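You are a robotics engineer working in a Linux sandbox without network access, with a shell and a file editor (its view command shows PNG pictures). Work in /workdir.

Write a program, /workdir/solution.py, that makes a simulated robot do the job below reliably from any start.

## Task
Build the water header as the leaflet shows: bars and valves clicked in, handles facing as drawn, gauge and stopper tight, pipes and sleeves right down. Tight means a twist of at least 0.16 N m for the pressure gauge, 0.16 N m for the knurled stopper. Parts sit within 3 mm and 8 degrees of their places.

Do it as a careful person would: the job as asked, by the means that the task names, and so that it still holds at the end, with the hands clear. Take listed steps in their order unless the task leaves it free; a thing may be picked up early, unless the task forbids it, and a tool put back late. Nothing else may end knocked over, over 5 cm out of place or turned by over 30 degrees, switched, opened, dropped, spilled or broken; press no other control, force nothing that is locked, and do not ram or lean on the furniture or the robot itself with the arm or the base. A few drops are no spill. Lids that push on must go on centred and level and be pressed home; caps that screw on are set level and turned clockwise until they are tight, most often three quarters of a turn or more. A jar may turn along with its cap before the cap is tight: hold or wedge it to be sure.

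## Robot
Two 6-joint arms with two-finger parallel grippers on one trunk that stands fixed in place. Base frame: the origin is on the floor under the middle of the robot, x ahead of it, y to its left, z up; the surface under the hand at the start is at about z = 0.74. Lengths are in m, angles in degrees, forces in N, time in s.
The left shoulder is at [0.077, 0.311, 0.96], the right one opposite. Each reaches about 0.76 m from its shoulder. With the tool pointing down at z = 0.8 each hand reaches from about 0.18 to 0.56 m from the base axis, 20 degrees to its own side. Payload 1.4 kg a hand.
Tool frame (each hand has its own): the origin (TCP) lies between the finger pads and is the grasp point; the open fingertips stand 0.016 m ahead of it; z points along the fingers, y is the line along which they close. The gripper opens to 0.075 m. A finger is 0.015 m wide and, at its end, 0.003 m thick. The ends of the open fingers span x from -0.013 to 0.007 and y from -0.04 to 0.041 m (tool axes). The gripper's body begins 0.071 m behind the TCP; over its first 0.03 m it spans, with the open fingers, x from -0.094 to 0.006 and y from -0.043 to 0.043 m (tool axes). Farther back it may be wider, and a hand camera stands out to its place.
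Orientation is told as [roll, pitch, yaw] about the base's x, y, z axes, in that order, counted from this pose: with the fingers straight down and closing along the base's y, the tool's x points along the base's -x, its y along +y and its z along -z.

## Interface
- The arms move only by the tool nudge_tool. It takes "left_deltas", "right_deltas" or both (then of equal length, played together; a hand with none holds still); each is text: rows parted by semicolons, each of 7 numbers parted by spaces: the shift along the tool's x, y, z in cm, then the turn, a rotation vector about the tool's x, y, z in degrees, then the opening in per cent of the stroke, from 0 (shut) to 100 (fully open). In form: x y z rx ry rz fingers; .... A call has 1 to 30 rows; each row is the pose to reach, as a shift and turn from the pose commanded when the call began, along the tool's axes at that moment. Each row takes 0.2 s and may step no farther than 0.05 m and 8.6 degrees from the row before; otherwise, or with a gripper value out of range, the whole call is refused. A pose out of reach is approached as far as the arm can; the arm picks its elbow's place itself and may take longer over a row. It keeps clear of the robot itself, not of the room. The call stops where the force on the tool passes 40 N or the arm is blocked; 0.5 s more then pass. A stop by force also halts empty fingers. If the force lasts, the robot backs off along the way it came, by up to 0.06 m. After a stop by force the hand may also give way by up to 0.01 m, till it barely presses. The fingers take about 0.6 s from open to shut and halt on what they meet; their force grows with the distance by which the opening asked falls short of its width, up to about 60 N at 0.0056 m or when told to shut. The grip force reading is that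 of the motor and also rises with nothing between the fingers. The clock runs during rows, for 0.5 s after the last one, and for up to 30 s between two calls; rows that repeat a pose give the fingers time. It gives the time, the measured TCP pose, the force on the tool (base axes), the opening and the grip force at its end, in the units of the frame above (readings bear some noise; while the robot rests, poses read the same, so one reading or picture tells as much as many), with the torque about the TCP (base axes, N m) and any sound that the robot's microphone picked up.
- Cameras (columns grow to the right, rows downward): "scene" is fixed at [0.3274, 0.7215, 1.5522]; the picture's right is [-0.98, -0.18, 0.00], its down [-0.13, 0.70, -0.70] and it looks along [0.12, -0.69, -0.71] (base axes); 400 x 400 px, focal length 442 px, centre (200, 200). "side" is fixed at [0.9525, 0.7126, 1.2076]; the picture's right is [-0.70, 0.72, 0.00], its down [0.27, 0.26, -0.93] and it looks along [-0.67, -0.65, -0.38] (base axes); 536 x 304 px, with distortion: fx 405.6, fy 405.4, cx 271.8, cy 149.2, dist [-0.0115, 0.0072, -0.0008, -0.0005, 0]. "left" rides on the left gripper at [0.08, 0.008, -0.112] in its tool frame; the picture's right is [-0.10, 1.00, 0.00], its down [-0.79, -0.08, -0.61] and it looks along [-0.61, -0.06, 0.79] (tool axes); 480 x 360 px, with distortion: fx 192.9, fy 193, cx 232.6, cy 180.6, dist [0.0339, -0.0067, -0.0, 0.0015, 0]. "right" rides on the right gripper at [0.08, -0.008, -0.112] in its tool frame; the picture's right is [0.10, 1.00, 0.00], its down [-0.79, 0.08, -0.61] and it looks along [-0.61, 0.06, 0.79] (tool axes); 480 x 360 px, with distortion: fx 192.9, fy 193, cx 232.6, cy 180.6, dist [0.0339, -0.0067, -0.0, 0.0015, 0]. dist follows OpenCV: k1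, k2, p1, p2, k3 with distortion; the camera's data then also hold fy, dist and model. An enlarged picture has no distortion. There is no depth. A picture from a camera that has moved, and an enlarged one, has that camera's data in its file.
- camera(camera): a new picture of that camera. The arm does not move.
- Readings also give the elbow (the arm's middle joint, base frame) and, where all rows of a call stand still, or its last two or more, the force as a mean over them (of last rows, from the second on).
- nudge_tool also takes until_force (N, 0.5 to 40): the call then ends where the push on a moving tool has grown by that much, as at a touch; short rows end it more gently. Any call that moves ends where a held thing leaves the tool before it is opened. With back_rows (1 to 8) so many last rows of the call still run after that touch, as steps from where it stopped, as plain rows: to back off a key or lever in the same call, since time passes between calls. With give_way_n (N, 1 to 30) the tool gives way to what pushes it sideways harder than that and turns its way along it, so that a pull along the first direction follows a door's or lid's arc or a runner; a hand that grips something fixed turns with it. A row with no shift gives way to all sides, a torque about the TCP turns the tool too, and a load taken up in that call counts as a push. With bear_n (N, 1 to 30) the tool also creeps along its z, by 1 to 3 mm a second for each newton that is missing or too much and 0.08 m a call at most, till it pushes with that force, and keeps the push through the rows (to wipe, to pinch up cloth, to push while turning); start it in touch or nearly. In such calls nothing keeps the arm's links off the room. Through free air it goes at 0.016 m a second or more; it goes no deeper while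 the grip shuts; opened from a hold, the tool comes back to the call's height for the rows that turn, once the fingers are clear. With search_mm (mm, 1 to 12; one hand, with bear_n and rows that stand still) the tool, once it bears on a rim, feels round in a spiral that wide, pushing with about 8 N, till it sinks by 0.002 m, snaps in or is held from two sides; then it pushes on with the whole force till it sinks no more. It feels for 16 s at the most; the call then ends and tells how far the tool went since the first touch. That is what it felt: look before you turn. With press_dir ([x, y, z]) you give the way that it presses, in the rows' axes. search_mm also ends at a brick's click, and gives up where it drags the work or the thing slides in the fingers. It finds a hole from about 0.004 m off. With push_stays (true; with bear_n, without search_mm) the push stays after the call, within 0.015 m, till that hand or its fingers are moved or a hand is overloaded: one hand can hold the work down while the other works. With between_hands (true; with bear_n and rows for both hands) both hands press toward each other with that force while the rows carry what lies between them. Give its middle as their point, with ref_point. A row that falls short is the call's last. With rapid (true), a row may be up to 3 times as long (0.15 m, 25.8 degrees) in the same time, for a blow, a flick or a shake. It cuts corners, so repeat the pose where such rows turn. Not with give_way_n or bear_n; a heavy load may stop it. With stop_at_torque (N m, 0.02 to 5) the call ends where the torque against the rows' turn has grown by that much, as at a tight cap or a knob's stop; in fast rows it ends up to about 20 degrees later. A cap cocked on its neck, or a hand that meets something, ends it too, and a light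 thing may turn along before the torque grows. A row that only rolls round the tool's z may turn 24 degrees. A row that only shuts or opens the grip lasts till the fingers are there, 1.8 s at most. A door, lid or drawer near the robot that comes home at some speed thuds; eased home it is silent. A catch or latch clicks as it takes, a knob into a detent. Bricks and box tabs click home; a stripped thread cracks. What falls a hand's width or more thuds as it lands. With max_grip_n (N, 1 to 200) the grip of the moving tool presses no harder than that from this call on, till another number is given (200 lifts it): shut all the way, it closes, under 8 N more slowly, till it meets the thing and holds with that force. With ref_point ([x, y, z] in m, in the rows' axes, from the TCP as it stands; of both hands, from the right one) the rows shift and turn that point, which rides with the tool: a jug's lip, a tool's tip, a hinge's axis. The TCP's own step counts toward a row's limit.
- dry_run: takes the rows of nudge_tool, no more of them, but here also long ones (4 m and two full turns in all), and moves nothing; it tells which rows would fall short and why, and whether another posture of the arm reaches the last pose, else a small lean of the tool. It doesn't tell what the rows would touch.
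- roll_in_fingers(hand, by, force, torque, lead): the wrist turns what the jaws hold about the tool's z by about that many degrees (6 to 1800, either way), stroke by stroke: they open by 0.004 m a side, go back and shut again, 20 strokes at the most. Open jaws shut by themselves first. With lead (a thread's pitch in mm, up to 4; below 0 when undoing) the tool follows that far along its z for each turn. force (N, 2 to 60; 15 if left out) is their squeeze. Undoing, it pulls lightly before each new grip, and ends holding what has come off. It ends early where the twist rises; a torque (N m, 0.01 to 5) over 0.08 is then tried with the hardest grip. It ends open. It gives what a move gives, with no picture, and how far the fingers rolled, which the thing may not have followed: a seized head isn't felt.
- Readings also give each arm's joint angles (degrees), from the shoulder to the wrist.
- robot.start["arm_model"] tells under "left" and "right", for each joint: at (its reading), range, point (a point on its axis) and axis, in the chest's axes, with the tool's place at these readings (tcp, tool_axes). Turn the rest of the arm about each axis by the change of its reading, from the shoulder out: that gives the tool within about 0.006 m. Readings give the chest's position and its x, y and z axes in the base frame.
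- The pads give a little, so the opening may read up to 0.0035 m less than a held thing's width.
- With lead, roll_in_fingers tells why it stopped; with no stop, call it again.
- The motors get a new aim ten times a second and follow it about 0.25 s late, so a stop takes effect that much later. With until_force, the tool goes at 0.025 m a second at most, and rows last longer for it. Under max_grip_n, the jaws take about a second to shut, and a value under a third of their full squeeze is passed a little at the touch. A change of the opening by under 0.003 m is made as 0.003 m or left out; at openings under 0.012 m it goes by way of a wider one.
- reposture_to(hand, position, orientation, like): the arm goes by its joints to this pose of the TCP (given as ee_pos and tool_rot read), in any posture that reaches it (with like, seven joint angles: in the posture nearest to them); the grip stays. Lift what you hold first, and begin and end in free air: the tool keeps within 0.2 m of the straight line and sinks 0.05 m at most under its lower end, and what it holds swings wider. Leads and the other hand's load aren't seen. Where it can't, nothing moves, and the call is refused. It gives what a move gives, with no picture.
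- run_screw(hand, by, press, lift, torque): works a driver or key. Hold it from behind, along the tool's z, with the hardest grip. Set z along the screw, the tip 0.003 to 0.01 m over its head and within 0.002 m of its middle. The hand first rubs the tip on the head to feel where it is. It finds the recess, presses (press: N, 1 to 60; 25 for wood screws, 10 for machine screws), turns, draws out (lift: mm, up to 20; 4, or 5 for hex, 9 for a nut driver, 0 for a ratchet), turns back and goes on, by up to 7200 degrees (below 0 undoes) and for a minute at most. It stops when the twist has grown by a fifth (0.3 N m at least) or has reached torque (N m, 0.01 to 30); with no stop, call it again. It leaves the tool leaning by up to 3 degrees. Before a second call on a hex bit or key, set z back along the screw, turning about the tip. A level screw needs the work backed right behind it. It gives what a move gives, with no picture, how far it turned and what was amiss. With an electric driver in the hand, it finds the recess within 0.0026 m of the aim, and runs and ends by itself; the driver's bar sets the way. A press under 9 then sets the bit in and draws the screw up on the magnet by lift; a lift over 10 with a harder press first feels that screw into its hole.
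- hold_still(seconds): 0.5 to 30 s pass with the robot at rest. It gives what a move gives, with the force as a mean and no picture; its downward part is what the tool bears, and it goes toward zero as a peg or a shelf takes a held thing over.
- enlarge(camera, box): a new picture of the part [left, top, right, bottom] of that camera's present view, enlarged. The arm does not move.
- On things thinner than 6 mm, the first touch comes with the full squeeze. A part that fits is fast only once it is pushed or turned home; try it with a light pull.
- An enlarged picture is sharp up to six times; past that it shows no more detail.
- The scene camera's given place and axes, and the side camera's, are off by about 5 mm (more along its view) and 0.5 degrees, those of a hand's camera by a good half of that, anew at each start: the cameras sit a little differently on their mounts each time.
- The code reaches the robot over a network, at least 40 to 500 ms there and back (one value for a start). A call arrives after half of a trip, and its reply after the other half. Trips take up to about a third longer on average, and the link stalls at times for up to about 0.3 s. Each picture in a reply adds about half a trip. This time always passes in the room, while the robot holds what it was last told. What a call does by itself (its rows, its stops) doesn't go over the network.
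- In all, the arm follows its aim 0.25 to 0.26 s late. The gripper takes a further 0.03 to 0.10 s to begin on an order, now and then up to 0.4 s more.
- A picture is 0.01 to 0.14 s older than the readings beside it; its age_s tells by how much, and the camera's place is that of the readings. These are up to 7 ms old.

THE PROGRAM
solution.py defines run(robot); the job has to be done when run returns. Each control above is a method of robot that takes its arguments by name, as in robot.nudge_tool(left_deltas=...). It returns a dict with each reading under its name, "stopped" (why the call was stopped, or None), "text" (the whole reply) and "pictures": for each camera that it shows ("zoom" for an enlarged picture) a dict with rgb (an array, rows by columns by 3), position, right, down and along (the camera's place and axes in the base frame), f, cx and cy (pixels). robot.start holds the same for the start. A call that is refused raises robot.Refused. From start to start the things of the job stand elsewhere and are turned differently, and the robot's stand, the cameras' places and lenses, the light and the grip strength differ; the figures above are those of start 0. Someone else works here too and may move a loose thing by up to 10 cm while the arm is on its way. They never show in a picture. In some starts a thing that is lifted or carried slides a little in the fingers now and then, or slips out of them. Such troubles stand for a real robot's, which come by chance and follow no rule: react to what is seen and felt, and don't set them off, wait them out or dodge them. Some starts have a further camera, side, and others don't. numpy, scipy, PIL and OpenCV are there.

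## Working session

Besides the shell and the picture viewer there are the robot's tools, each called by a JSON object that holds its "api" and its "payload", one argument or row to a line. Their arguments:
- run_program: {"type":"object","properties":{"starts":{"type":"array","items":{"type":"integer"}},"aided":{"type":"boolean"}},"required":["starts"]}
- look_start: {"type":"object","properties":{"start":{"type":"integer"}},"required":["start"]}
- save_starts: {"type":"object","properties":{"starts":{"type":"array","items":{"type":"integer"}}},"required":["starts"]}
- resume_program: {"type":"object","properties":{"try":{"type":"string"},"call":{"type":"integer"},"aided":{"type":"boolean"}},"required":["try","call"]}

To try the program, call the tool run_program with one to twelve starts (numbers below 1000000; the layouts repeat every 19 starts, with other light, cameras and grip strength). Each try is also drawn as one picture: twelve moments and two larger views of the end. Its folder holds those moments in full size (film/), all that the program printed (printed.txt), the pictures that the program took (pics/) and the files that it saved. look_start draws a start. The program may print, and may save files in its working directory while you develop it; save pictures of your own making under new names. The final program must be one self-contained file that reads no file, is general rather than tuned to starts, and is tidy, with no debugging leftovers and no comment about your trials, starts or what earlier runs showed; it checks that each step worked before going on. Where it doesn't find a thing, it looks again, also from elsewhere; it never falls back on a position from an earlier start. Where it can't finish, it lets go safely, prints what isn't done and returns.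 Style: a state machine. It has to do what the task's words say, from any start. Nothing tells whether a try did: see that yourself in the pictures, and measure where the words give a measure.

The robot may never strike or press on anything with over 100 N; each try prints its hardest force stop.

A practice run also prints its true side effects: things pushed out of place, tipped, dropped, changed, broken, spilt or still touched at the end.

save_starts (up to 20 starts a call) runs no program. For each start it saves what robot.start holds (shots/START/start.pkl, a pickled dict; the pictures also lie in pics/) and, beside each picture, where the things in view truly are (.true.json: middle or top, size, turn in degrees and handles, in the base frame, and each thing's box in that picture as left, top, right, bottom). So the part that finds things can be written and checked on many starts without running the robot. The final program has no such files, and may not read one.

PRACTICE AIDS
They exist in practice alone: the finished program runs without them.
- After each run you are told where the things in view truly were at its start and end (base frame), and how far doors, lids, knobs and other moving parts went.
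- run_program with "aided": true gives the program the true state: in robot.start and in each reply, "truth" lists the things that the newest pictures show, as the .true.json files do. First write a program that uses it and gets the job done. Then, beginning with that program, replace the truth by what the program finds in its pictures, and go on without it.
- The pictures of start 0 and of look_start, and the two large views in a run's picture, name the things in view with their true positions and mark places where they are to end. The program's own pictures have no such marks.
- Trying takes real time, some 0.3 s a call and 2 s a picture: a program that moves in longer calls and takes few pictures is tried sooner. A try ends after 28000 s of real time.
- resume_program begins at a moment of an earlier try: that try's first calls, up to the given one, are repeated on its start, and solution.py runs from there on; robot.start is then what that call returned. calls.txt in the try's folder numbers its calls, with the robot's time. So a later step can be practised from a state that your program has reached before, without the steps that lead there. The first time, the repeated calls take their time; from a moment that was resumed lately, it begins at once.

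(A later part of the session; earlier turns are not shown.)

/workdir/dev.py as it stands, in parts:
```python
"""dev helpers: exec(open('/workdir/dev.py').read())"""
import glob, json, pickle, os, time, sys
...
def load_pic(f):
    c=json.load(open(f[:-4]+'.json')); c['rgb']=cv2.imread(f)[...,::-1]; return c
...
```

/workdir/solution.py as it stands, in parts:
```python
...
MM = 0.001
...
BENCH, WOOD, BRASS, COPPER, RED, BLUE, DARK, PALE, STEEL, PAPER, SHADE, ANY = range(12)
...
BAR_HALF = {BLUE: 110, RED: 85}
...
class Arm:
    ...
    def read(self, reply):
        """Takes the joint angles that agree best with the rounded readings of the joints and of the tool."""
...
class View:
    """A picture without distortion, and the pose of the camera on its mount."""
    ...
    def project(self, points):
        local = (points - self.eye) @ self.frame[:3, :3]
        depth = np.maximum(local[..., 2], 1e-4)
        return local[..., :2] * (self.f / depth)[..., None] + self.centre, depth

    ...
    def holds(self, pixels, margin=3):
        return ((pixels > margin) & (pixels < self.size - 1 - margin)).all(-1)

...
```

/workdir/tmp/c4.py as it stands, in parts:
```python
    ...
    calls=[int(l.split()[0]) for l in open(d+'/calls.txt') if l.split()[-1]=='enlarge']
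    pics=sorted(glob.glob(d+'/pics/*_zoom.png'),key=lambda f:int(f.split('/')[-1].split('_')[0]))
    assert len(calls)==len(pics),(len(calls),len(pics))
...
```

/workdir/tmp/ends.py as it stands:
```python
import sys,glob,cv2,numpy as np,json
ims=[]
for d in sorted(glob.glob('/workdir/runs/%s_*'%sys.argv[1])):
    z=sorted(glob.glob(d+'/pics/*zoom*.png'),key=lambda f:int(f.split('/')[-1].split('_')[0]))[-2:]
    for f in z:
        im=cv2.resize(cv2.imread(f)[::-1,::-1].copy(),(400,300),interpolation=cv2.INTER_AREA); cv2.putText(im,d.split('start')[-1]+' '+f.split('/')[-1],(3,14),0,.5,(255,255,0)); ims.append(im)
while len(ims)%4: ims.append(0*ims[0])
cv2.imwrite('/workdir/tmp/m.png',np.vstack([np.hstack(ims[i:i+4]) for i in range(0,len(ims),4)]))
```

View /workdir/tmp/m.png

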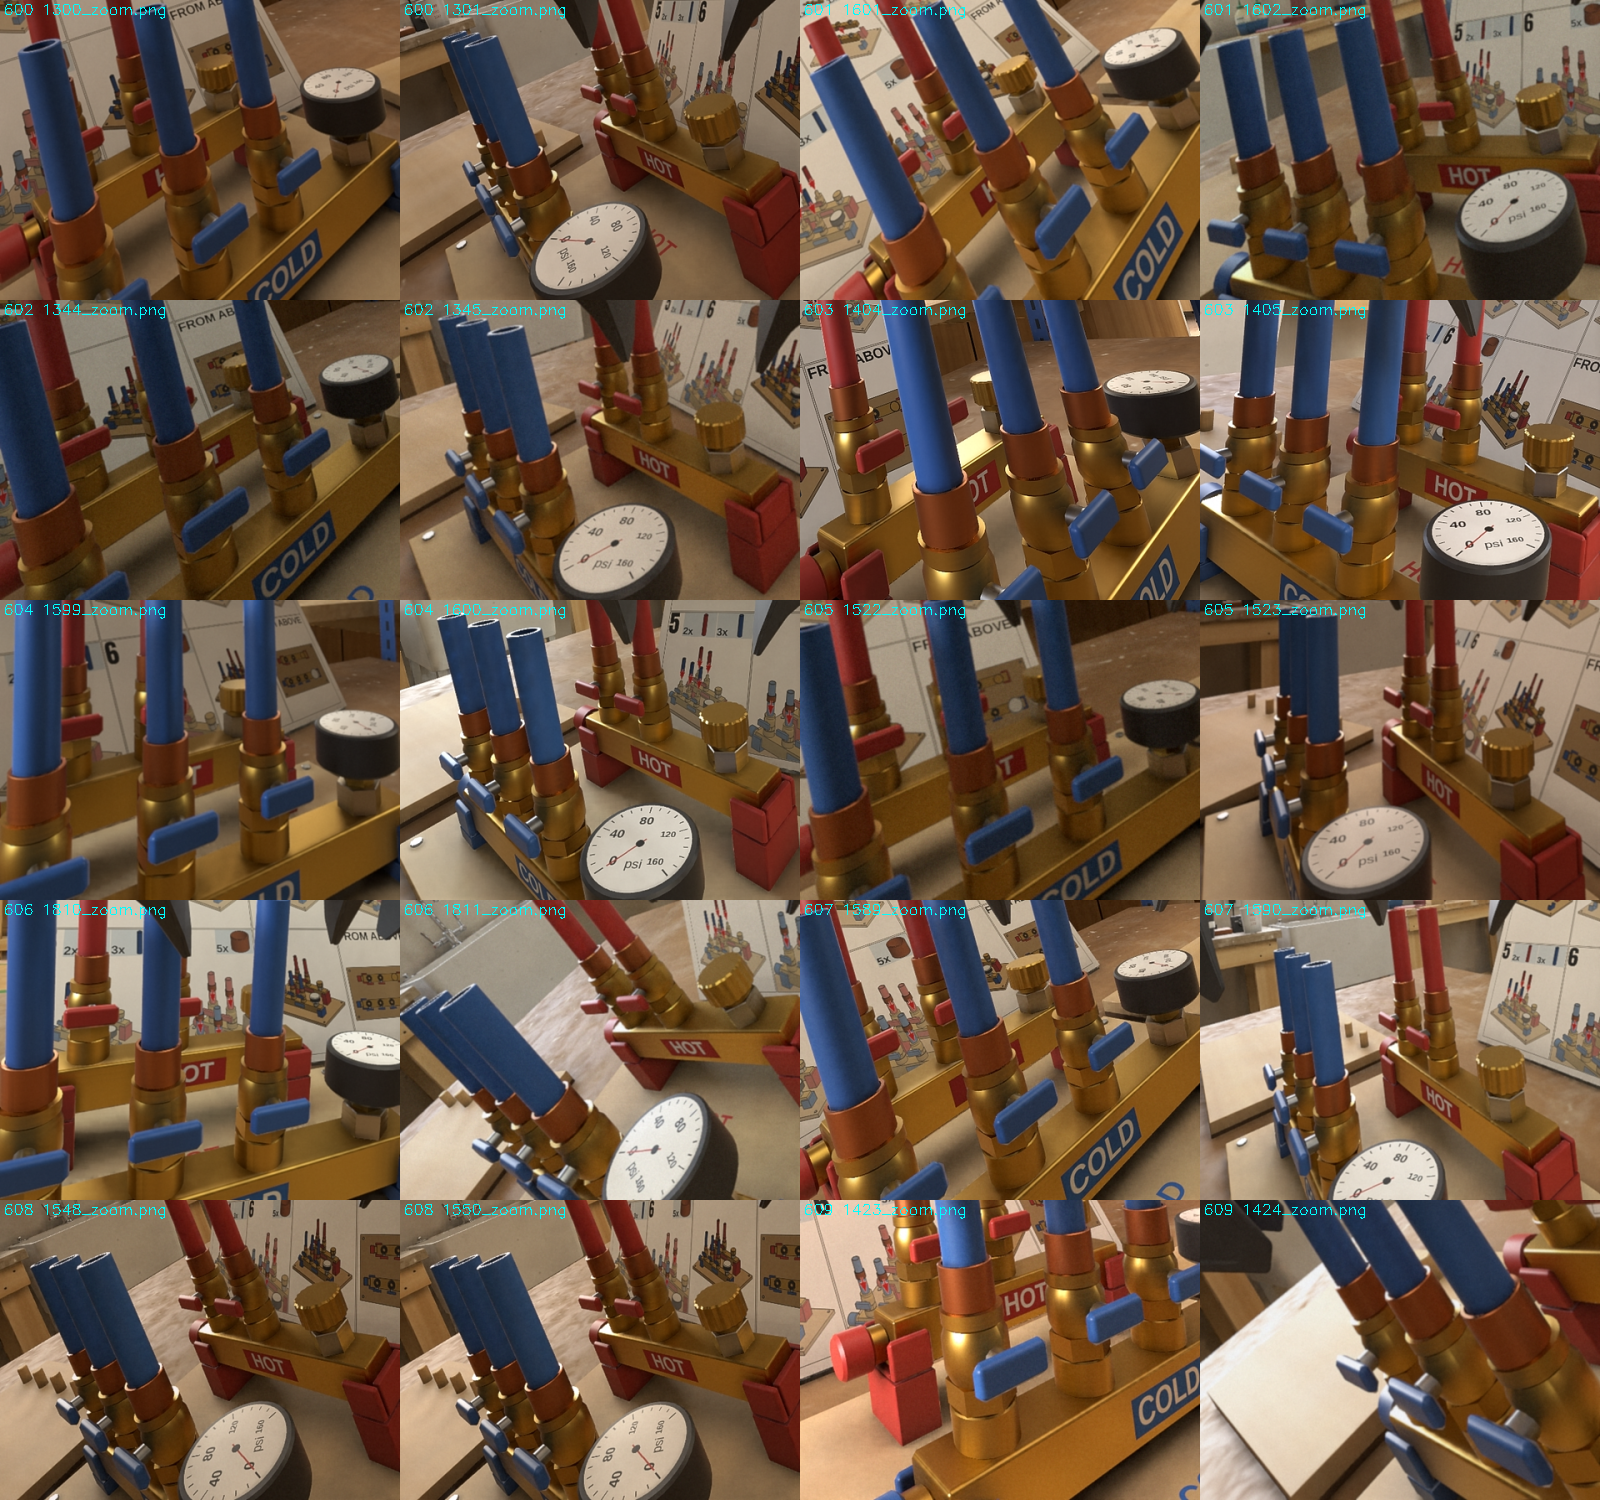

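```bash
cd /workdir; ls runs/061_start609 runs/061_start609/film | tr '\n' ' '; python - <<'EOF'
import cv2
im=cv2.imread('/workdir/runs/061_start609/film.png'); print(im.shape)
h=im.shape[0]; cv2.imwrite('/workdir/tmp/m.png', im[int(h*0.55):])
EOF
md5sum solution.py
```

```text
runs/061_start609: calls.txt film film.png pics printed.txt solution.py  runs/061_start609/film: 00_0s.png 01_53s.png 02_94s.png 03_207s.png 04_290s.png 05_464s.png 06_638s.png 07_926s.png 08_1083s.png 09_1334s.png 10_1558s.png 11_1843s.png (1000, 1280, 3)
eb8fd1d2293aeb5d65e7cebce5c1e193  solution.py
```

View /workdir/tmp/m.png

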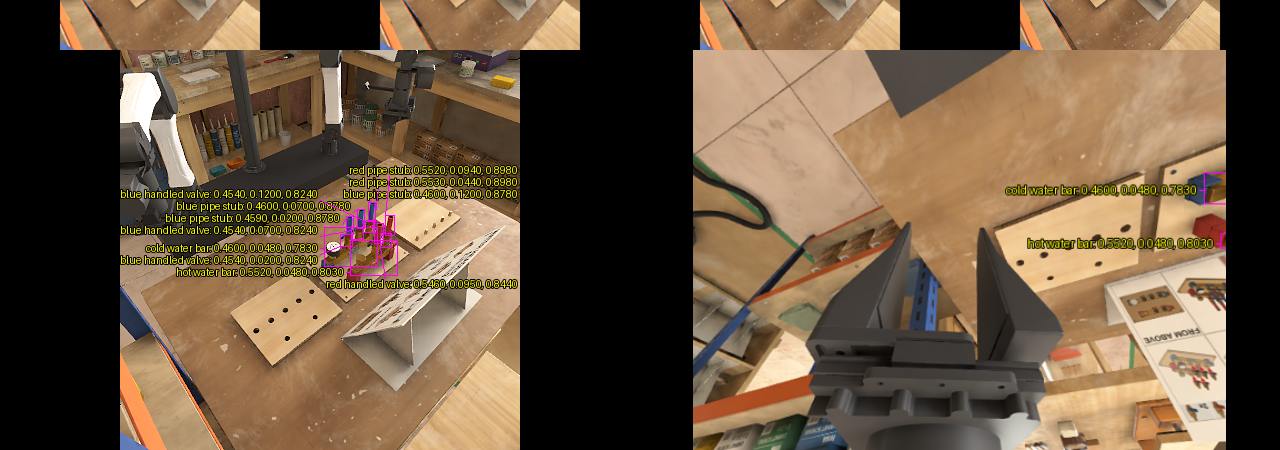

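{"api": "run_program", "payload": {
  "starts": [610,611,612,613,614,615,616,617,618,619]
}}

```text
start 610: the program ran to its end; ended at 1689 s after 1340 calls; force stops 0; side effects: none; picture: runs/062_start610/film.png
truly, at the start (base frame, m): blue pipe stub middle [0.605, 0.375, 0.796], turned -108.0 degrees; copper sleeve middle [0.439, -0.449, 0.764], turned -89.0 degrees; blue pipe stub middle [0.589, 0.327, 0.796], turned -108.0 degrees; copper sleeve middle [0.438, -0.399, 0.764], turned -89.0 degrees; blue pipe stub middle [0.574, 0.28, 0.796], turned -108.0 degrees; copper sleeve middle [0.437, -0.349, 0.764], turned -89.0 degrees; red pipe stub middle [0.558, 0.232, 0.796], turned -108.0 degrees; copper sleeve middle [0.435, -0.299, 0.764], turned -89.0 degrees; red pipe stub middle [0.543, 0.184, 0.796], turned -108.0 degrees; copper sleeve middle [0.434, -0.249, 0.764], turned -89.0 degrees; cold water bar middle [0.33, 0.308, 0.763], turned -58.0 degrees; blue handled valve middle [0.542, -0.174, 0.774], turned -162.0 degrees; blue handled valve middle [0.504, -0.297, 0.778], turned -89.0 degrees; blue handled valve middle [0.506, -0.347, 0.778], turned -89.0 degrees; hot water bar middle [0.503, 0.304, 0.777], turned -108.0 degrees; red handled valve middle [0.507, -0.397, 0.778], turned -89.0 degrees
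truly, at the end (base frame, m): blue pipe stub middle [0.46, 0.019, 0.878], turned -106.0 degrees; copper sleeve middle [0.552, -0.005, 0.866], turned -56.0 degrees; blue pipe stub middle [0.46, 0.07, 0.878], turned -109.0 degrees; copper sleeve middle [0.46, 0.071, 0.846], turned -17.0 degrees; blue pipe stub middle [0.46, -0.031, 0.878], turned -96.0 degrees; copper sleeve middle [0.46, 0.02, 0.846], turned -46.0 degrees; red pipe stub middle [0.552, 0.045, 0.898], turned -125.0 degrees; copper sleeve middle [0.46, -0.031, 0.846], turned 140.0 degrees; red pipe stub middle [0.552, -0.006, 0.898], turned -140.0 degrees; copper sleeve middle [0.552, 0.044, 0.866], turned -63.0 degrees; cold water bar middle [0.46, -0.002, 0.783], turned -90.0 degrees; blue handled valve middle [0.454, 0.02, 0.824], turned -90.0 degrees; blue handled valve middle [0.454, 0.07, 0.824], turned -90.0 degrees; blue handled valve middle [0.454, -0.03, 0.824], turned -90.0 degrees; hot water bar middle [0.552, -0.002, 0.803], turned -90.0 degrees; red handled valve middle [0.546, 0.045, 0.844], turned -91.0 degrees
setback: the red pipe has slid too far in the fingers
setback: the sleeve doesn't show where it should
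the header is built

start 611: the program ran to its end; ended at 2034 s after 1435 calls; force stops 0; side effects: none; picture: runs/062_start611/film.png
truly, at the start (base frame, m): blue pipe stub middle [0.546, 0.499, 0.796], turned -79.0 degrees; copper sleeve middle [0.368, -0.386, 0.764], turned -99.0 degrees; blue pipe stub middle [0.556, 0.45, 0.796], turned -79.0 degrees; copper sleeve middle [0.375, -0.336, 0.764], turned -99.0 degrees; blue pipe stub middle [0.565, 0.401, 0.796], turned -79.0 degrees; copper sleeve middle [0.383, -0.287, 0.764], turned -99.0 degrees; red pipe stub middle [0.574, 0.352, 0.796], turned -79.0 degrees; copper sleeve middle [0.4, -0.209, 0.764], turned -91.0 degrees; red pipe stub middle [0.584, 0.303, 0.796], turned -79.0 degrees; copper sleeve middle [0.495, -0.042, 0.76], turned 164.0 degrees; cold water bar middle [0.369, 0.259, 0.76], turned -65.0 degrees; blue handled valve middle [0.467, -0.199, 0.778], turned -99.0 degrees; blue handled valve middle [0.459, -0.248, 0.778], turned -99.0 degrees; blue handled valve middle [0.451, -0.297, 0.778], turned -99.0 degrees; hot water bar middle [0.491, 0.388, 0.777], turned -79.0 degrees; red handled valve middle [0.443, -0.347, 0.778], turned -99.0 degrees
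truly, at the end (base frame, m): blue pipe stub middle [0.46, 0.12, 0.878], turned -171.0 degrees; copper sleeve middle [0.459, 0.07, 0.846], turned -100.0 degrees; blue pipe stub middle [0.46, 0.07, 0.878], turned 158.0 degrees; copper sleeve middle [0.552, 0.044, 0.866], turned -14.0 degrees; blue pipe stub middle [0.46, 0.02, 0.878], turned -157.0 degrees; copper sleeve middle [0.46, 0.02, 0.846], turned -56.0 degrees; red pipe stub middle [0.552, 0.095, 0.898], turned -112.0 degrees; copper sleeve middle [0.46, 0.119, 0.846], turned -49.0 degrees; red pipe stub middle [0.552, 0.044, 0.898], turned -69.0 degrees; copper sleeve middle [0.551, 0.095, 0.866], turned -137.0 degrees; cold water bar middle [0.46, 0.048, 0.783], turned -90.0 degrees; blue handled valve middle [0.454, 0.12, 0.824], turned -91.0 degrees; blue handled valve middle [0.454, 0.02, 0.824], turned -91.0 degrees; blue handled valve middle [0.454, 0.07, 0.824], turned -91.0 degrees; hot water bar middle [0.552, 0.048, 0.803], turned -90.0 degrees; red handled valve middle [0.546, 0.045, 0.844], turned -92.0 degrees
setback: the sleeve doesn't show where it should
the header is built

start 612: the program ran to its end; ended at 2196 s after 1466 calls; force stops 0; side effects: none; picture: runs/062_start612/film.png
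truly, at the start (base frame, m): blue pipe stub middle [0.592, 0.501, 0.796], turned -89.0 degrees; copper sleeve middle [0.414, -0.39, 0.764], turned -86.0 degrees; blue pipe stub middle [0.593, 0.451, 0.796], turned -89.0 degrees; copper sleeve middle [0.411, -0.34, 0.764], turned -86.0 degrees; blue pipe stub middle [0.594, 0.401, 0.796], turned -89.0 degrees; copper sleeve middle [0.408, -0.29, 0.764], turned -86.0 degrees; red pipe stub middle [0.594, 0.351, 0.796], turned -89.0 degrees; copper sleeve middle [0.405, -0.24, 0.764], turned -86.0 degrees; red pipe stub middle [0.595, 0.301, 0.796], turned -89.0 degrees; copper sleeve middle [0.451, -0.13, 0.748], turned 7.0 degrees; cold water bar middle [0.34, 0.387, 0.762], turned -42.0 degrees; blue handled valve middle [0.47, -0.186, 0.778], turned -86.0 degrees; blue handled valve middle [0.474, -0.236, 0.778], turned -86.0 degrees; blue handled valve middle [0.477, -0.286, 0.778], turned -86.0 degrees; hot water bar middle [0.52, 0.332, 0.77], turned 96.0 degrees; red handled valve middle [0.48, -0.336, 0.778], turned -86.0 degrees
truly, at the end (base frame, m): blue pipe stub middle [0.46, 0.02, 0.878], turned -90.0 degrees; copper sleeve middle [0.46, 0.019, 0.846], turned -30.0 degrees; blue pipe stub middle [0.46, 0.12, 0.878], turned -121.0 degrees; copper sleeve middle [0.46, 0.07, 0.846], turned -38.0 degrees; blue pipe stub middle [0.46, 0.07, 0.878], turned -106.0 degrees; copper sleeve middle [0.552, 0.095, 0.866], turned -12.0 degrees; red pipe stub middle [0.552, 0.095, 0.898], turned -105.0 degrees; copper sleeve middle [0.552, 0.045, 0.866], turned -56.0 degrees; red pipe stub middle [0.552, 0.046, 0.898], turned -105.0 degrees; copper sleeve middle [0.46, 0.12, 0.846], turned -27.0 degrees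; cold water bar middle [0.46, 0.048, 0.783], turned -90.0 degrees; blue handled valve middle [0.454, 0.02, 0.824], turned -90.0 degrees; blue handled valve middle [0.454, 0.07, 0.824], turned -91.0 degrees; blue handled valve middle [0.454, 0.12, 0.824], turned -90.0 degrees; hot water bar middle [0.552, 0.048, 0.803], turned -90.0 degrees; red handled valve middle [0.546, 0.095, 0.844], turned -90.0 degrees
setback: the hot bar has slipped from the hand
the header is built

start 613: the program ran to its end; ended at 1751 s after 1249 calls; force stops 0; side effects: none; picture: runs/062_start613/film.png
truly, at the start (base frame, m): blue pipe stub middle [0.617, 0.439, 0.796], turned -104.0 degrees; copper sleeve middle [0.432, -0.41, 0.749], turned -178.0 degrees; blue pipe stub middle [0.605, 0.39, 0.796], turned -104.0 degrees; copper sleeve middle [0.425, -0.32, 0.764], turned -90.0 degrees; blue pipe stub middle [0.593, 0.341, 0.796], turned -104.0 degrees; copper sleeve middle [0.425, -0.27, 0.764], turned -90.0 degrees; red pipe stub middle [0.581, 0.293, 0.796], turned -104.0 degrees; copper sleeve middle [0.425, -0.22, 0.764], turned -90.0 degrees; red pipe stub middle [0.57, 0.244, 0.796], turned -104.0 degrees; copper sleeve middle [0.425, -0.17, 0.764], turned -90.0 degrees; cold water bar middle [0.396, 0.4, 0.766], turned 29.0 degrees; blue handled valve middle [0.494, -0.17, 0.778], turned -90.0 degrees; blue handled valve middle [0.494, -0.22, 0.778], turned -90.0 degrees; blue handled valve middle [0.494, -0.27, 0.778], turned -90.0 degrees; hot water bar middle [0.521, 0.36, 0.777], turned -104.0 degrees; red handled valve middle [0.494, -0.32, 0.778], turned -90.0 degrees
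truly, at the end (base frame, m): blue pipe stub middle [0.46, 0.07, 0.878], turned -119.0 degrees; copper sleeve middle [0.459, 0.019, 0.846], turned 68.0 degrees; blue pipe stub middle [0.46, 0.02, 0.878], turned -113.0 degrees; copper sleeve middle [0.552, 0.045, 0.866], turned -61.0 degrees; blue pipe stub middle [0.46, 0.12, 0.878], turned -134.0 degrees; copper sleeve middle [0.552, 0.094, 0.866], turned -50.0 degrees; red pipe stub middle [0.552, 0.045, 0.898], turned -121.0 degrees; copper sleeve middle [0.46, 0.07, 0.846], turned -56.0 degrees; red pipe stub middle [0.552, 0.094, 0.898], turned -137.0 degrees; copper sleeve middle [0.46, 0.12, 0.846], turned -74.0 degrees; cold water bar middle [0.46, 0.048, 0.783], turned -90.0 degrees; blue handled valve middle [0.454, 0.07, 0.824], turned -91.0 degrees; blue handled valve middle [0.454, 0.12, 0.824], turned -91.0 degrees; blue handled valve middle [0.454, 0.02, 0.824], turned -91.0 degrees; hot water bar middle [0.552, 0.048, 0.803], turned -90.0 degrees; red handled valve middle [0.546, 0.095, 0.844], turned -91.0 degrees
setback: the sleeve doesn't show where it should
the header is built

start 614: the program ran to its end; ended at 2707 s after 1637 calls; force stops 0; side effects: none; picture: runs/062_start614/film.png
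truly, at the start (base frame, m): blue pipe stub middle [0.494, 0.483, 0.796], turned -81.0 degrees; copper sleeve middle [0.425, -0.37, 0.764], turned -90.0 degrees; blue pipe stub middle [0.501, 0.433, 0.796], turned -81.0 degrees; copper sleeve middle [0.425, -0.32, 0.764], turned -90.0 degrees; blue pipe stub middle [0.509, 0.384, 0.796], turned -81.0 degrees; copper sleeve middle [0.425, -0.27, 0.764], turned -90.0 degrees; red pipe stub middle [0.517, 0.335, 0.796], turned -81.0 degrees; copper sleeve middle [0.425, -0.22, 0.764], turned -90.0 degrees; red pipe stub middle [0.524, 0.285, 0.796], turned -81.0 degrees; copper sleeve middle [0.425, -0.17, 0.764], turned -90.0 degrees; cold water bar middle [0.339, 0.21, 0.767], turned 64.0 degrees; blue handled valve middle [0.46, -0.118, 0.774], turned 165.0 degrees; blue handled valve middle [0.494, -0.22, 0.778], turned -90.0 degrees; blue handled valve middle [0.494, -0.27, 0.778], turned -90.0 degrees; hot water bar middle [0.441, 0.302, 0.77], turned -84.0 degrees; red handled valve middle [0.494, -0.32, 0.778], turned -90.0 degrees
truly, at the end (base frame, m): blue pipe stub middle [0.46, 0.12, 0.878], turned -149.0 degrees; copper sleeve middle [0.459, 0.02, 0.846], turned -35.0 degrees; blue pipe stub middle [0.459, 0.021, 0.878], turned -155.0 degrees; copper sleeve middle [0.46, 0.07, 0.846], turned -42.0 degrees; blue pipe stub middle [0.459, 0.07, 0.878], turned -98.0 degrees; copper sleeve middle [0.46, 0.12, 0.846], turned -29.0 degrees; red pipe stub middle [0.551, 0.095, 0.898], turned -123.0 degrees; copper sleeve middle [0.552, 0.045, 0.866], turned -63.0 degrees; red pipe stub middle [0.552, 0.046, 0.898], turned -66.0 degrees; copper sleeve middle [0.551, 0.095, 0.866], turned -68.0 degrees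; cold water bar middle [0.46, 0.048, 0.783], turned -90.0 degrees; blue handled valve middle [0.454, 0.12, 0.824], turned -89.0 degrees; blue handled valve middle [0.454, 0.07, 0.824], turned -91.0 degrees; blue handled valve middle [0.454, 0.02, 0.824], turned -91.0 degrees; hot water bar middle [0.552, 0.048, 0.803], turned -90.0 degrees; red handled valve middle [0.546, 0.095, 0.844], turned -90.0 degrees
setback: the fingers didn't close on the stopper as they should
setback: the red valve has slipped from the hand
the header is built

start 615: the program ran to its end; ended at 2278 s after 1391 calls; force stops 0; side effects: none; picture: runs/062_start615/film.png
truly, at the start (base frame, m): blue pipe stub middle [0.585, 0.446, 0.796], turned -91.0 degrees; copper sleeve middle [0.394, -0.39, 0.749], turned -15.0 degrees; blue pipe stub middle [0.585, 0.396, 0.796], turned -91.0 degrees; copper sleeve middle [0.362, -0.297, 0.764], turned -96.0 degrees; blue pipe stub middle [0.584, 0.346, 0.796], turned -91.0 degrees; copper sleeve middle [0.367, -0.247, 0.764], turned -96.0 degrees; red pipe stub middle [0.583, 0.296, 0.796], turned -91.0 degrees; copper sleeve middle [0.372, -0.197, 0.764], turned -96.0 degrees; red pipe stub middle [0.582, 0.246, 0.796], turned -91.0 degrees; copper sleeve middle [0.377, -0.148, 0.764], turned -96.0 degrees; cold water bar middle [0.388, 0.364, 0.761], turned 90.0 degrees; blue handled valve middle [0.485, -0.12, 0.775], turned 73.0 degrees; blue handled valve middle [0.441, -0.204, 0.778], turned -96.0 degrees; blue handled valve middle [0.436, -0.254, 0.778], turned -96.0 degrees; hot water bar middle [0.53, 0.234, 0.77], turned 80.0 degrees; red handled valve middle [0.431, -0.304, 0.778], turned -96.0 degrees
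truly, at the end (base frame, m): blue pipe stub middle [0.46, 0.12, 0.878], turned -120.0 degrees; copper sleeve middle [0.46, 0.071, 0.846], turned 17.0 degrees; blue pipe stub middle [0.46, 0.021, 0.878], turned -179.0 degrees; copper sleeve middle [0.46, 0.021, 0.846], turned -64.0 degrees; blue pipe stub middle [0.46, 0.07, 0.878], turned -104.0 degrees; copper sleeve middle [0.46, 0.12, 0.846], turned -63.0 degrees; red pipe stub middle [0.552, 0.046, 0.898], turned -103.0 degrees; copper sleeve middle [0.553, 0.095, 0.866], turned -58.0 degrees; red pipe stub middle [0.552, 0.094, 0.898], turned -119.0 degrees; copper sleeve middle [0.552, 0.045, 0.866], turned -73.0 degrees; cold water bar middle [0.46, 0.048, 0.783], turned -90.0 degrees; blue handled valve middle [0.454, 0.12, 0.824], turned -89.0 degrees; blue handled valve middle [0.454, 0.07, 0.824], turned -90.0 degrees; blue handled valve middle [0.454, 0.02, 0.824], turned -90.0 degrees; hot water bar middle [0.552, 0.048, 0.803], turned -90.0 degrees; red handled valve middle [0.546, 0.095, 0.844], turned -90.0 degrees
the header is built

start 616: the program ran to its end; ended at 2979 s after 1803 calls; force stops 1, the hardest at 40 N; side effects: none; picture: runs/062_start616/film.png
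truly, at the start (base frame, m): blue pipe stub middle [0.49, 0.508, 0.796], turned -78.0 degrees; copper sleeve middle [0.475, -0.32, 0.764], turned -90.0 degrees; blue pipe stub middle [0.5, 0.459, 0.796], turned -78.0 degrees; copper sleeve middle [0.475, -0.27, 0.764], turned -90.0 degrees; blue pipe stub middle [0.511, 0.41, 0.796], turned -78.0 degrees; copper sleeve middle [0.475, -0.22, 0.764], turned -90.0 degrees; red pipe stub middle [0.521, 0.361, 0.796], turned -78.0 degrees; copper sleeve middle [0.475, -0.17, 0.764], turned -90.0 degrees; red pipe stub middle [0.532, 0.313, 0.796], turned -78.0 degrees; copper sleeve middle [0.475, -0.12, 0.764], turned -90.0 degrees; cold water bar middle [0.299, 0.265, 0.76], turned 153.0 degrees; blue handled valve middle [0.586, -0.062, 0.768], turned -159.0 degrees; blue handled valve middle [0.544, -0.17, 0.778], turned -90.0 degrees; blue handled valve middle [0.544, -0.22, 0.778], turned -90.0 degrees; hot water bar middle [0.437, 0.396, 0.777], turned -78.0 degrees; red handled valve middle [0.544, -0.27, 0.778], turned -90.0 degrees
truly, at the end (base frame, m): blue pipe stub middle [0.51, 0.12, 0.878], turned -124.0 degrees; copper sleeve middle [0.509, 0.121, 0.846], turned -32.0 degrees; blue pipe stub middle [0.511, 0.17, 0.878], turned 180.0 degrees; copper sleeve middle [0.511, 0.07, 0.846], turned -48.0 degrees; blue pipe stub middle [0.511, 0.07, 0.878], turned -78.0 degrees; copper sleeve middle [0.511, 0.17, 0.846], turned -60.0 degrees; red pipe stub middle [0.602, 0.096, 0.898], turned -112.0 degrees; copper sleeve middle [0.602, 0.095, 0.866], turned -50.0 degrees; red pipe stub middle [0.603, 0.145, 0.898], turned -124.0 degrees; copper sleeve middle [0.603, 0.145, 0.866], turned -60.0 degrees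; cold water bar middle [0.51, 0.098, 0.783], turned -90.0 degrees; blue handled valve middle [0.504, 0.07, 0.824], turned -89.0 degrees; blue handled valve middle [0.504, 0.12, 0.824], turned -90.0 degrees; blue handled valve middle [0.504, 0.17, 0.824], turned -89.0 degrees; hot water bar middle [0.602, 0.098, 0.803], turned -90.0 degrees; red handled valve middle [0.596, 0.145, 0.844], turned -90.0 degrees
setback: the blue valve doesn't show where it should
setback: the hand was stopped while it turned the stopper
setback: the right arm was stopped on its way
the header is built

start 617: the program ran to its end; ended at 2491 s after 1661 calls; force stops 1, the hardest at 40 N; side effects: none; picture: runs/062_start617/film.png
truly, at the start (base frame, m): blue pipe stub middle [0.45, 0.53, 0.796], turned -64.0 degrees; copper sleeve middle [0.438, -0.335, 0.764], turned -137.0 degrees; blue pipe stub middle [0.472, 0.485, 0.796], turned -64.0 degrees; copper sleeve middle [0.425, -0.27, 0.764], turned -90.0 degrees; blue pipe stub middle [0.494, 0.439, 0.796], turned -64.0 degrees; copper sleeve middle [0.425, -0.22, 0.764], turned -90.0 degrees; red pipe stub middle [0.516, 0.394, 0.796], turned -64.0 degrees; copper sleeve middle [0.425, -0.17, 0.764], turned -90.0 degrees; red pipe stub middle [0.537, 0.349, 0.796], turned -64.0 degrees; copper sleeve middle [0.425, -0.12, 0.764], turned -90.0 degrees; cold water bar middle [0.362, 0.319, 0.77], turned -70.0 degrees; blue handled valve middle [0.458, -0.067, 0.774], turned -165.0 degrees; blue handled valve middle [0.494, -0.17, 0.778], turned -90.0 degrees; blue handled valve middle [0.494, -0.22, 0.778], turned -90.0 degrees; hot water bar middle [0.461, 0.377, 0.77], turned -55.0 degrees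; red handled valve middle [0.494, -0.27, 0.778], turned -90.0 degrees
truly, at the end (base frame, m): blue pipe stub middle [0.459, 0.071, 0.878], turned -151.0 degrees; copper sleeve middle [0.553, 0.095, 0.866], turned -86.0 degrees; blue pipe stub middle [0.46, 0.12, 0.878], turned -94.0 degrees; copper sleeve middle [0.46, 0.169, 0.846], turned -48.0 degrees; blue pipe stub middle [0.46, 0.17, 0.878], turned -51.0 degrees; copper sleeve middle [0.459, 0.071, 0.846], turned -61.0 degrees; red pipe stub middle [0.553, 0.095, 0.898], turned -94.0 degrees; copper sleeve middle [0.552, 0.144, 0.866], turned -42.0 degrees; red pipe stub middle [0.552, 0.144, 0.898], turned -61.0 degrees; copper sleeve middle [0.46, 0.12, 0.846], turned -71.0 degrees; cold water bar middle [0.46, 0.098, 0.783], turned -90.0 degrees; blue handled valve middle [0.454, 0.12, 0.824], turned -88.0 degrees; blue handled valve middle [0.454, 0.17, 0.824], turned -91.0 degrees; blue handled valve middle [0.454, 0.07, 0.824], turned -90.0 degrees; hot water bar middle [0.552, 0.098, 0.803], turned -90.0 degrees; red handled valve middle [0.546, 0.145, 0.844], turned -90.0 degrees
setback: the hot bar has slipped from the hand
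setback: the hot bar doesn't show where it should
setback: the hot bar has slipped from the hand
setback: the cold bar has slipped from the hand
the header is built

start 618: the program ran to its end; ended at 1790 s after 1303 calls; force stops 0; side effects: none; picture: runs/062_start618/film.png
truly, at the start (base frame, m): blue pipe stub middle [0.477, 0.364, 0.796], turned -76.0 degrees; copper sleeve middle [0.469, -0.517, 0.748], turned 121.0 degrees; blue pipe stub middle [0.489, 0.315, 0.796], turned -76.0 degrees; copper sleeve middle [0.425, -0.42, 0.764], turned -90.0 degrees; blue pipe stub middle [0.5, 0.266, 0.796], turned -76.0 degrees; copper sleeve middle [0.425, -0.37, 0.764], turned -90.0 degrees; red pipe stub middle [0.512, 0.218, 0.796], turned -76.0 degrees; copper sleeve middle [0.425, -0.32, 0.764], turned -90.0 degrees; red pipe stub middle [0.524, 0.169, 0.796], turned -76.0 degrees; copper sleeve middle [0.425, -0.27, 0.764], turned -90.0 degrees; cold water bar middle [0.288, 0.153, 0.764], turned 4.0 degrees; blue handled valve middle [0.494, -0.27, 0.778], turned -90.0 degrees; blue handled valve middle [0.494, -0.32, 0.778], turned -90.0 degrees; blue handled valve middle [0.494, -0.37, 0.778], turned -90.0 degrees; hot water bar middle [0.427, 0.25, 0.777], turned -76.0 degrees; red handled valve middle [0.494, -0.42, 0.778], turned -90.0 degrees
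truly, at the end (base frame, m): blue pipe stub middle [0.459, 0.021, 0.878], turned 176.0 degrees; copper sleeve middle [0.459, -0.079, 0.846], turned -137.0 degrees; blue pipe stub middle [0.46, -0.03, 0.878], turned -122.0 degrees; copper sleeve middle [0.552, -0.005, 0.866], turned -49.0 degrees; blue pipe stub middle [0.459, -0.079, 0.878], turned -137.0 degrees; copper sleeve middle [0.459, 0.021, 0.846], turned -33.0 degrees; red pipe stub middle [0.551, -0.056, 0.898], turned -93.0 degrees; copper sleeve middle [0.46, -0.03, 0.846], turned -37.0 degrees; red pipe stub middle [0.551, -0.006, 0.898], turned -138.0 degrees; copper sleeve middle [0.551, -0.056, 0.866], turned -63.0 degrees; cold water bar middle [0.46, -0.052, 0.783], turned -90.0 degrees; blue handled valve middle [0.454, -0.08, 0.824], turned -90.0 degrees; blue handled valve middle [0.453, -0.03, 0.824], turned -90.0 degrees; blue handled valve middle [0.453, 0.02, 0.824], turned -90.0 degrees; hot water bar middle [0.552, -0.052, 0.803], turned -90.0 degrees; red handled valve middle [0.546, -0.005, 0.844], turned -90.0 degrees
setback: the cold bar doesn't show where it should
the header is built

start 619: the program ran to its end; ended at 1747 s after 1249 calls; force stops 0; side effects: none; picture: runs/062_start619/film.png
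truly, at the start (base frame, m): blue pipe stub middle [0.496, 0.514, 0.796], turned -83.0 degrees; copper sleeve middle [0.335, -0.356, 0.749], turned 165.0 degrees; blue pipe stub middle [0.502, 0.464, 0.796], turned -83.0 degrees; copper sleeve middle [0.348, -0.266, 0.764], turned -108.0 degrees; blue pipe stub middle [0.507, 0.415, 0.796], turned -83.0 degrees; copper sleeve middle [0.363, -0.219, 0.764], turned -108.0 degrees; red pipe stub middle [0.513, 0.365, 0.796], turned -83.0 degrees; copper sleeve middle [0.378, -0.171, 0.764], turned -108.0 degrees; red pipe stub middle [0.519, 0.315, 0.796], turned -83.0 degrees; copper sleeve middle [0.457, -0.101, 0.748], turned 101.0 degrees; cold water bar middle [0.277, 0.43, 0.754], turned 116.0 degrees; blue handled valve middle [0.459, -0.144, 0.778], turned -108.0 degrees; blue handled valve middle [0.444, -0.192, 0.778], turned -108.0 degrees; blue handled valve middle [0.429, -0.24, 0.778], turned -108.0 degrees; hot water bar middle [0.423, 0.468, 0.77], turned 107.0 degrees; red handled valve middle [0.413, -0.287, 0.778], turned -108.0 degrees
truly, at the end (base frame, m): blue pipe stub middle [0.46, 0.17, 0.878], turned -162.0 degrees; copper sleeve middle [0.461, 0.071, 0.846], turned -115.0 degrees; blue pipe stub middle [0.461, 0.12, 0.878], turned 141.0 degrees; copper sleeve middle [0.553, 0.144, 0.867], turned -43.0 degrees; blue pipe stub middle [0.461, 0.071, 0.878], turned -159.0 degrees; copper sleeve middle [0.552, 0.094, 0.866], turned -68.0 degrees; red pipe stub middle [0.554, 0.145, 0.899], turned -103.0 degrees; copper sleeve middle [0.46, 0.12, 0.846], turned -63.0 degrees; red pipe stub middle [0.552, 0.094, 0.898], turned -69.0 degrees; copper sleeve middle [0.461, 0.17, 0.846],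 turned 82.0 degrees; cold water bar middle [0.46, 0.098, 0.783], turned -90.0 degrees; blue handled valve middle [0.454, 0.12, 0.824], turned -89.0 degrees; blue handled valve middle [0.454, 0.07, 0.824], turned -90.0 degrees; blue handled valve middle [0.454, 0.17, 0.824], turned -91.0 degrees; hot water bar middle [0.552, 0.098, 0.803], turned -90.0 degrees; red handled valve middle [0.546, 0.095, 0.844], turned -91.0 degrees
the header is built
```

```bash
cd /workdir; md5sum solution.py; cat > tmp/plugs.py <<'EOF'
exec(open('/workdir/dev.py').read())
# close-ups of gauge and stopper in the last pictures that show them
rows={609:(.46,.048),610:(.46,-.002),611:(.46,.048),612:(.46,.048),613:(.46,.048),614:(.46,.048),615:(.46,.048),616:(.51,.098),617:(.46,.098),618:(.46,-.052),619:(.46,.098)}
ims=[]
for s,(x,y) in rows.items():
    d=glob.glob('/workdir/runs/06[12]_start%d'%s)[0]
    fs=sorted(glob.glob(d+'/pics/*_zoom.png'),key=lambda f:-int(f.split('/')[-1].split('_')[0]))[:90]
    for P in (np.array([x,y+.002+(30-BAR_HALF[BLUE])*MM,.812]),np.array([x+.092,y+.002+(30-BAR_HALF[RED])*MM,.832])):
        got=0
        for f in fs:
            v=View(load_pic(f)); p,dist=v.project(P); r=.04*v.f/dist
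            if dist>.05 and v.holds(p,.3*r):
                k=150/(2*r); M=np.array([[k,0,75-k*p[0]],[0,k,75-k*p[1]]])
                im=cv2.warpAffine(np.clip(v.rgb[...,::-1],0,255).astype('u1'),M,(150,150),flags=cv2.INTER_CUBIC)[::-1,::-1].copy()
                cv2.putText(im,'%d %s'%(s,f.split('/')[-1][:4]),(3,12),0,.4,(255,255,0)); ims.append(im); got+=1
                if got==2: break
        ims+=[np.zeros((150,150,3),'u1')]*(2-got)
while len(ims)%8: ims.append(0*ims[0])
cv2.imwrite('/workdir/tmp/m.png',np.vstack([np.hstack(ims[i:i+8]) for i in range(0,len(ims),8)]))
EOF
python tmp/plugs.py && echo ok; grep -h -c "slipped" runs/06[12]_start*/printed.txt | tr '\n' ' '; cat runs/06[12]_start*/printed.txt | sort | uniq -c
```

```text
eb8fd1d2293aeb5d65e7cebce5c1e193  solution.py
ok
0 0 0 0 0 0 1 0 0 0 0 0 1 0 1 0 0 3 0 0       1 setback: the blue valve doesn't show where it should
      2 setback: the cold bar doesn't show where it should
      1 setback: the cold bar has slipped from the hand
      1 setback: the fingers didn't close on the stopper as they should
      1 setback: the gauge has slipped from the hand
      1 setback: the hand was stopped while it turned the gauge
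      1 setback: the hand was stopped while it turned the stopper
      1 setback: the hot bar doesn't show where it should
      3 setback: the hot bar has slipped from the hand
      1 setback: the red pipe has slid too far in the fingers
      1 setback: the red valve doesn't show where it should
      1 setback: the red valve has slipped from the hand
      1 setback: the right arm was stopped on its way
      3 setback: the sleeve doesn't show where it should
     20 the header is built
```

View /workdir/tmp/m.png

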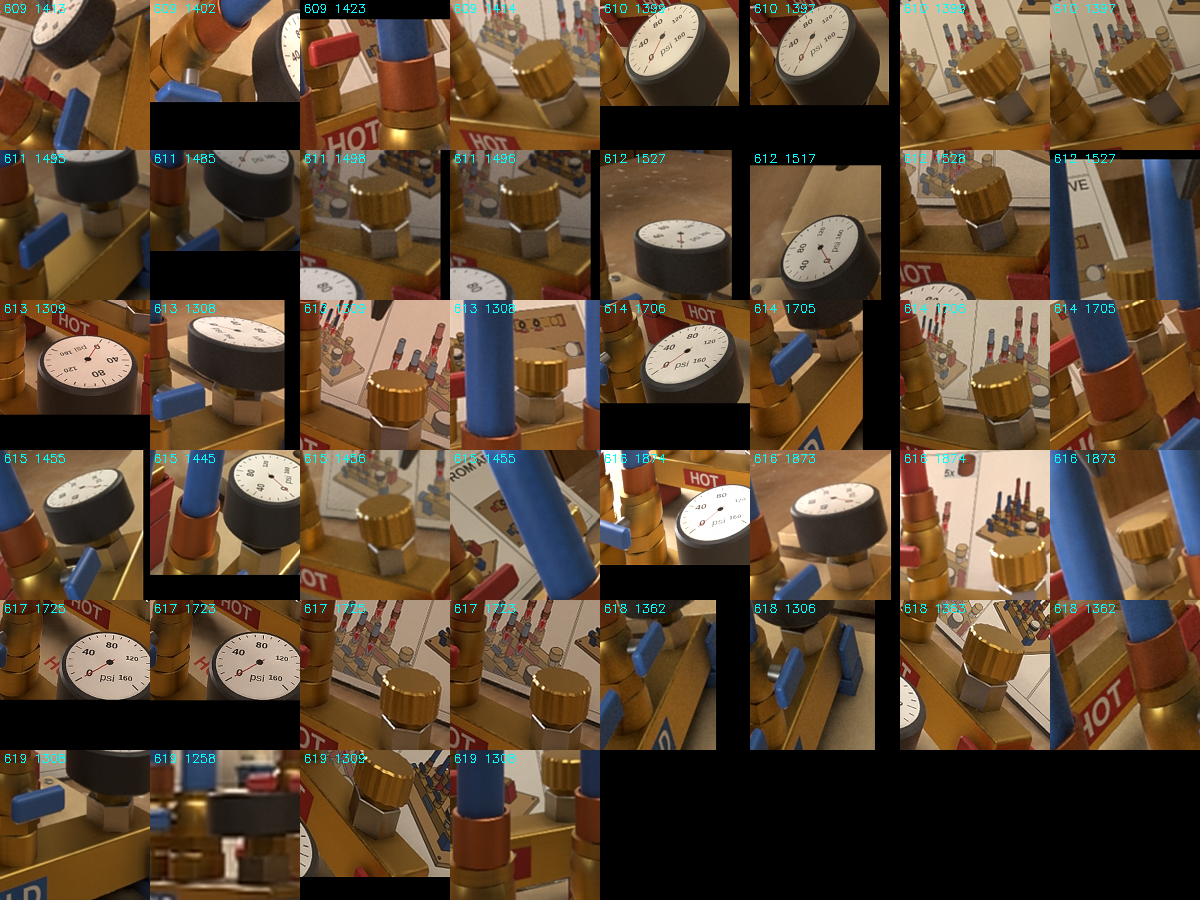

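```bash
cd /workdir; python tmp/ends.py 062 && python -c "
import cv2; im=cv2.imread('tmp/m.png'); cv2.imwrite('tmp/m.png',cv2.resize(im,None,fx=.8,fy=.8,interpolation=cv2.INTER_AREA))" && echo ok; cmp solution.py runs/062_start619/solution.py && echo same-as-tried
```

```text
ok
same-as-tried
```

View /workdir/tmp/m.png

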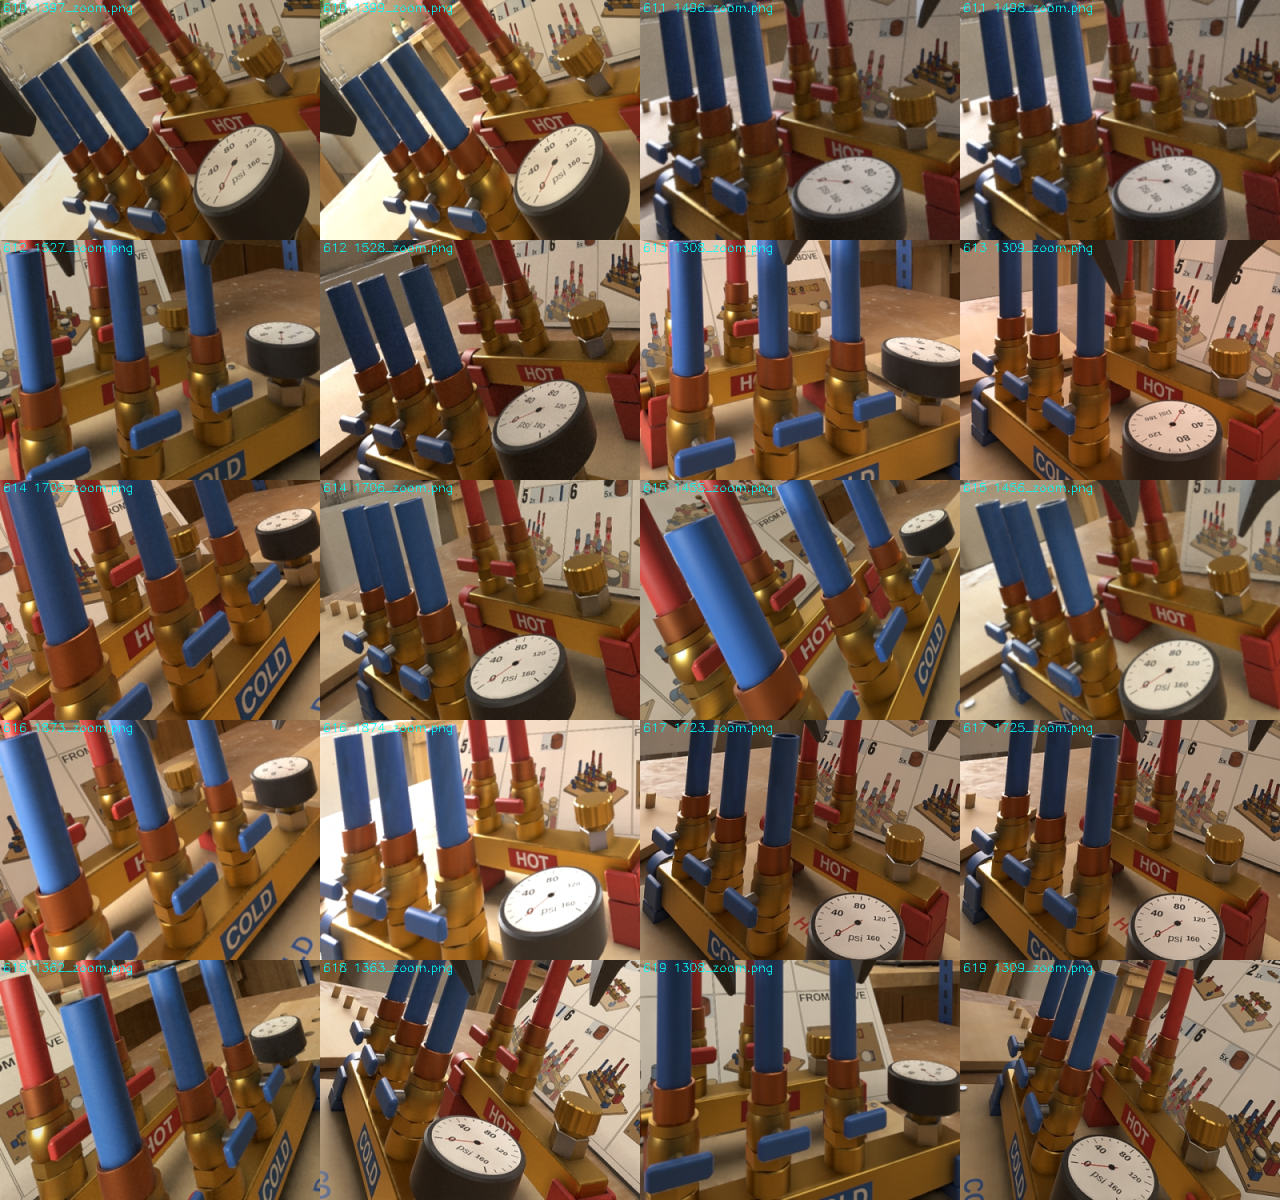

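```bash
cd /workdir && md5sum solution.py bak/061_solution.py && python3 -m py_compile solution.py && echo compiles && wc -l solution.py && grep -nE "open\(|pickle|imread|imwrite|np\.load|truth" solution.py | head
```

```text
eb8fd1d2293aeb5d65e7cebce5c1e193  solution.py
eb8fd1d2293aeb5d65e7cebce5c1e193  bak/061_solution.py
compiles
3084 solution.py
```

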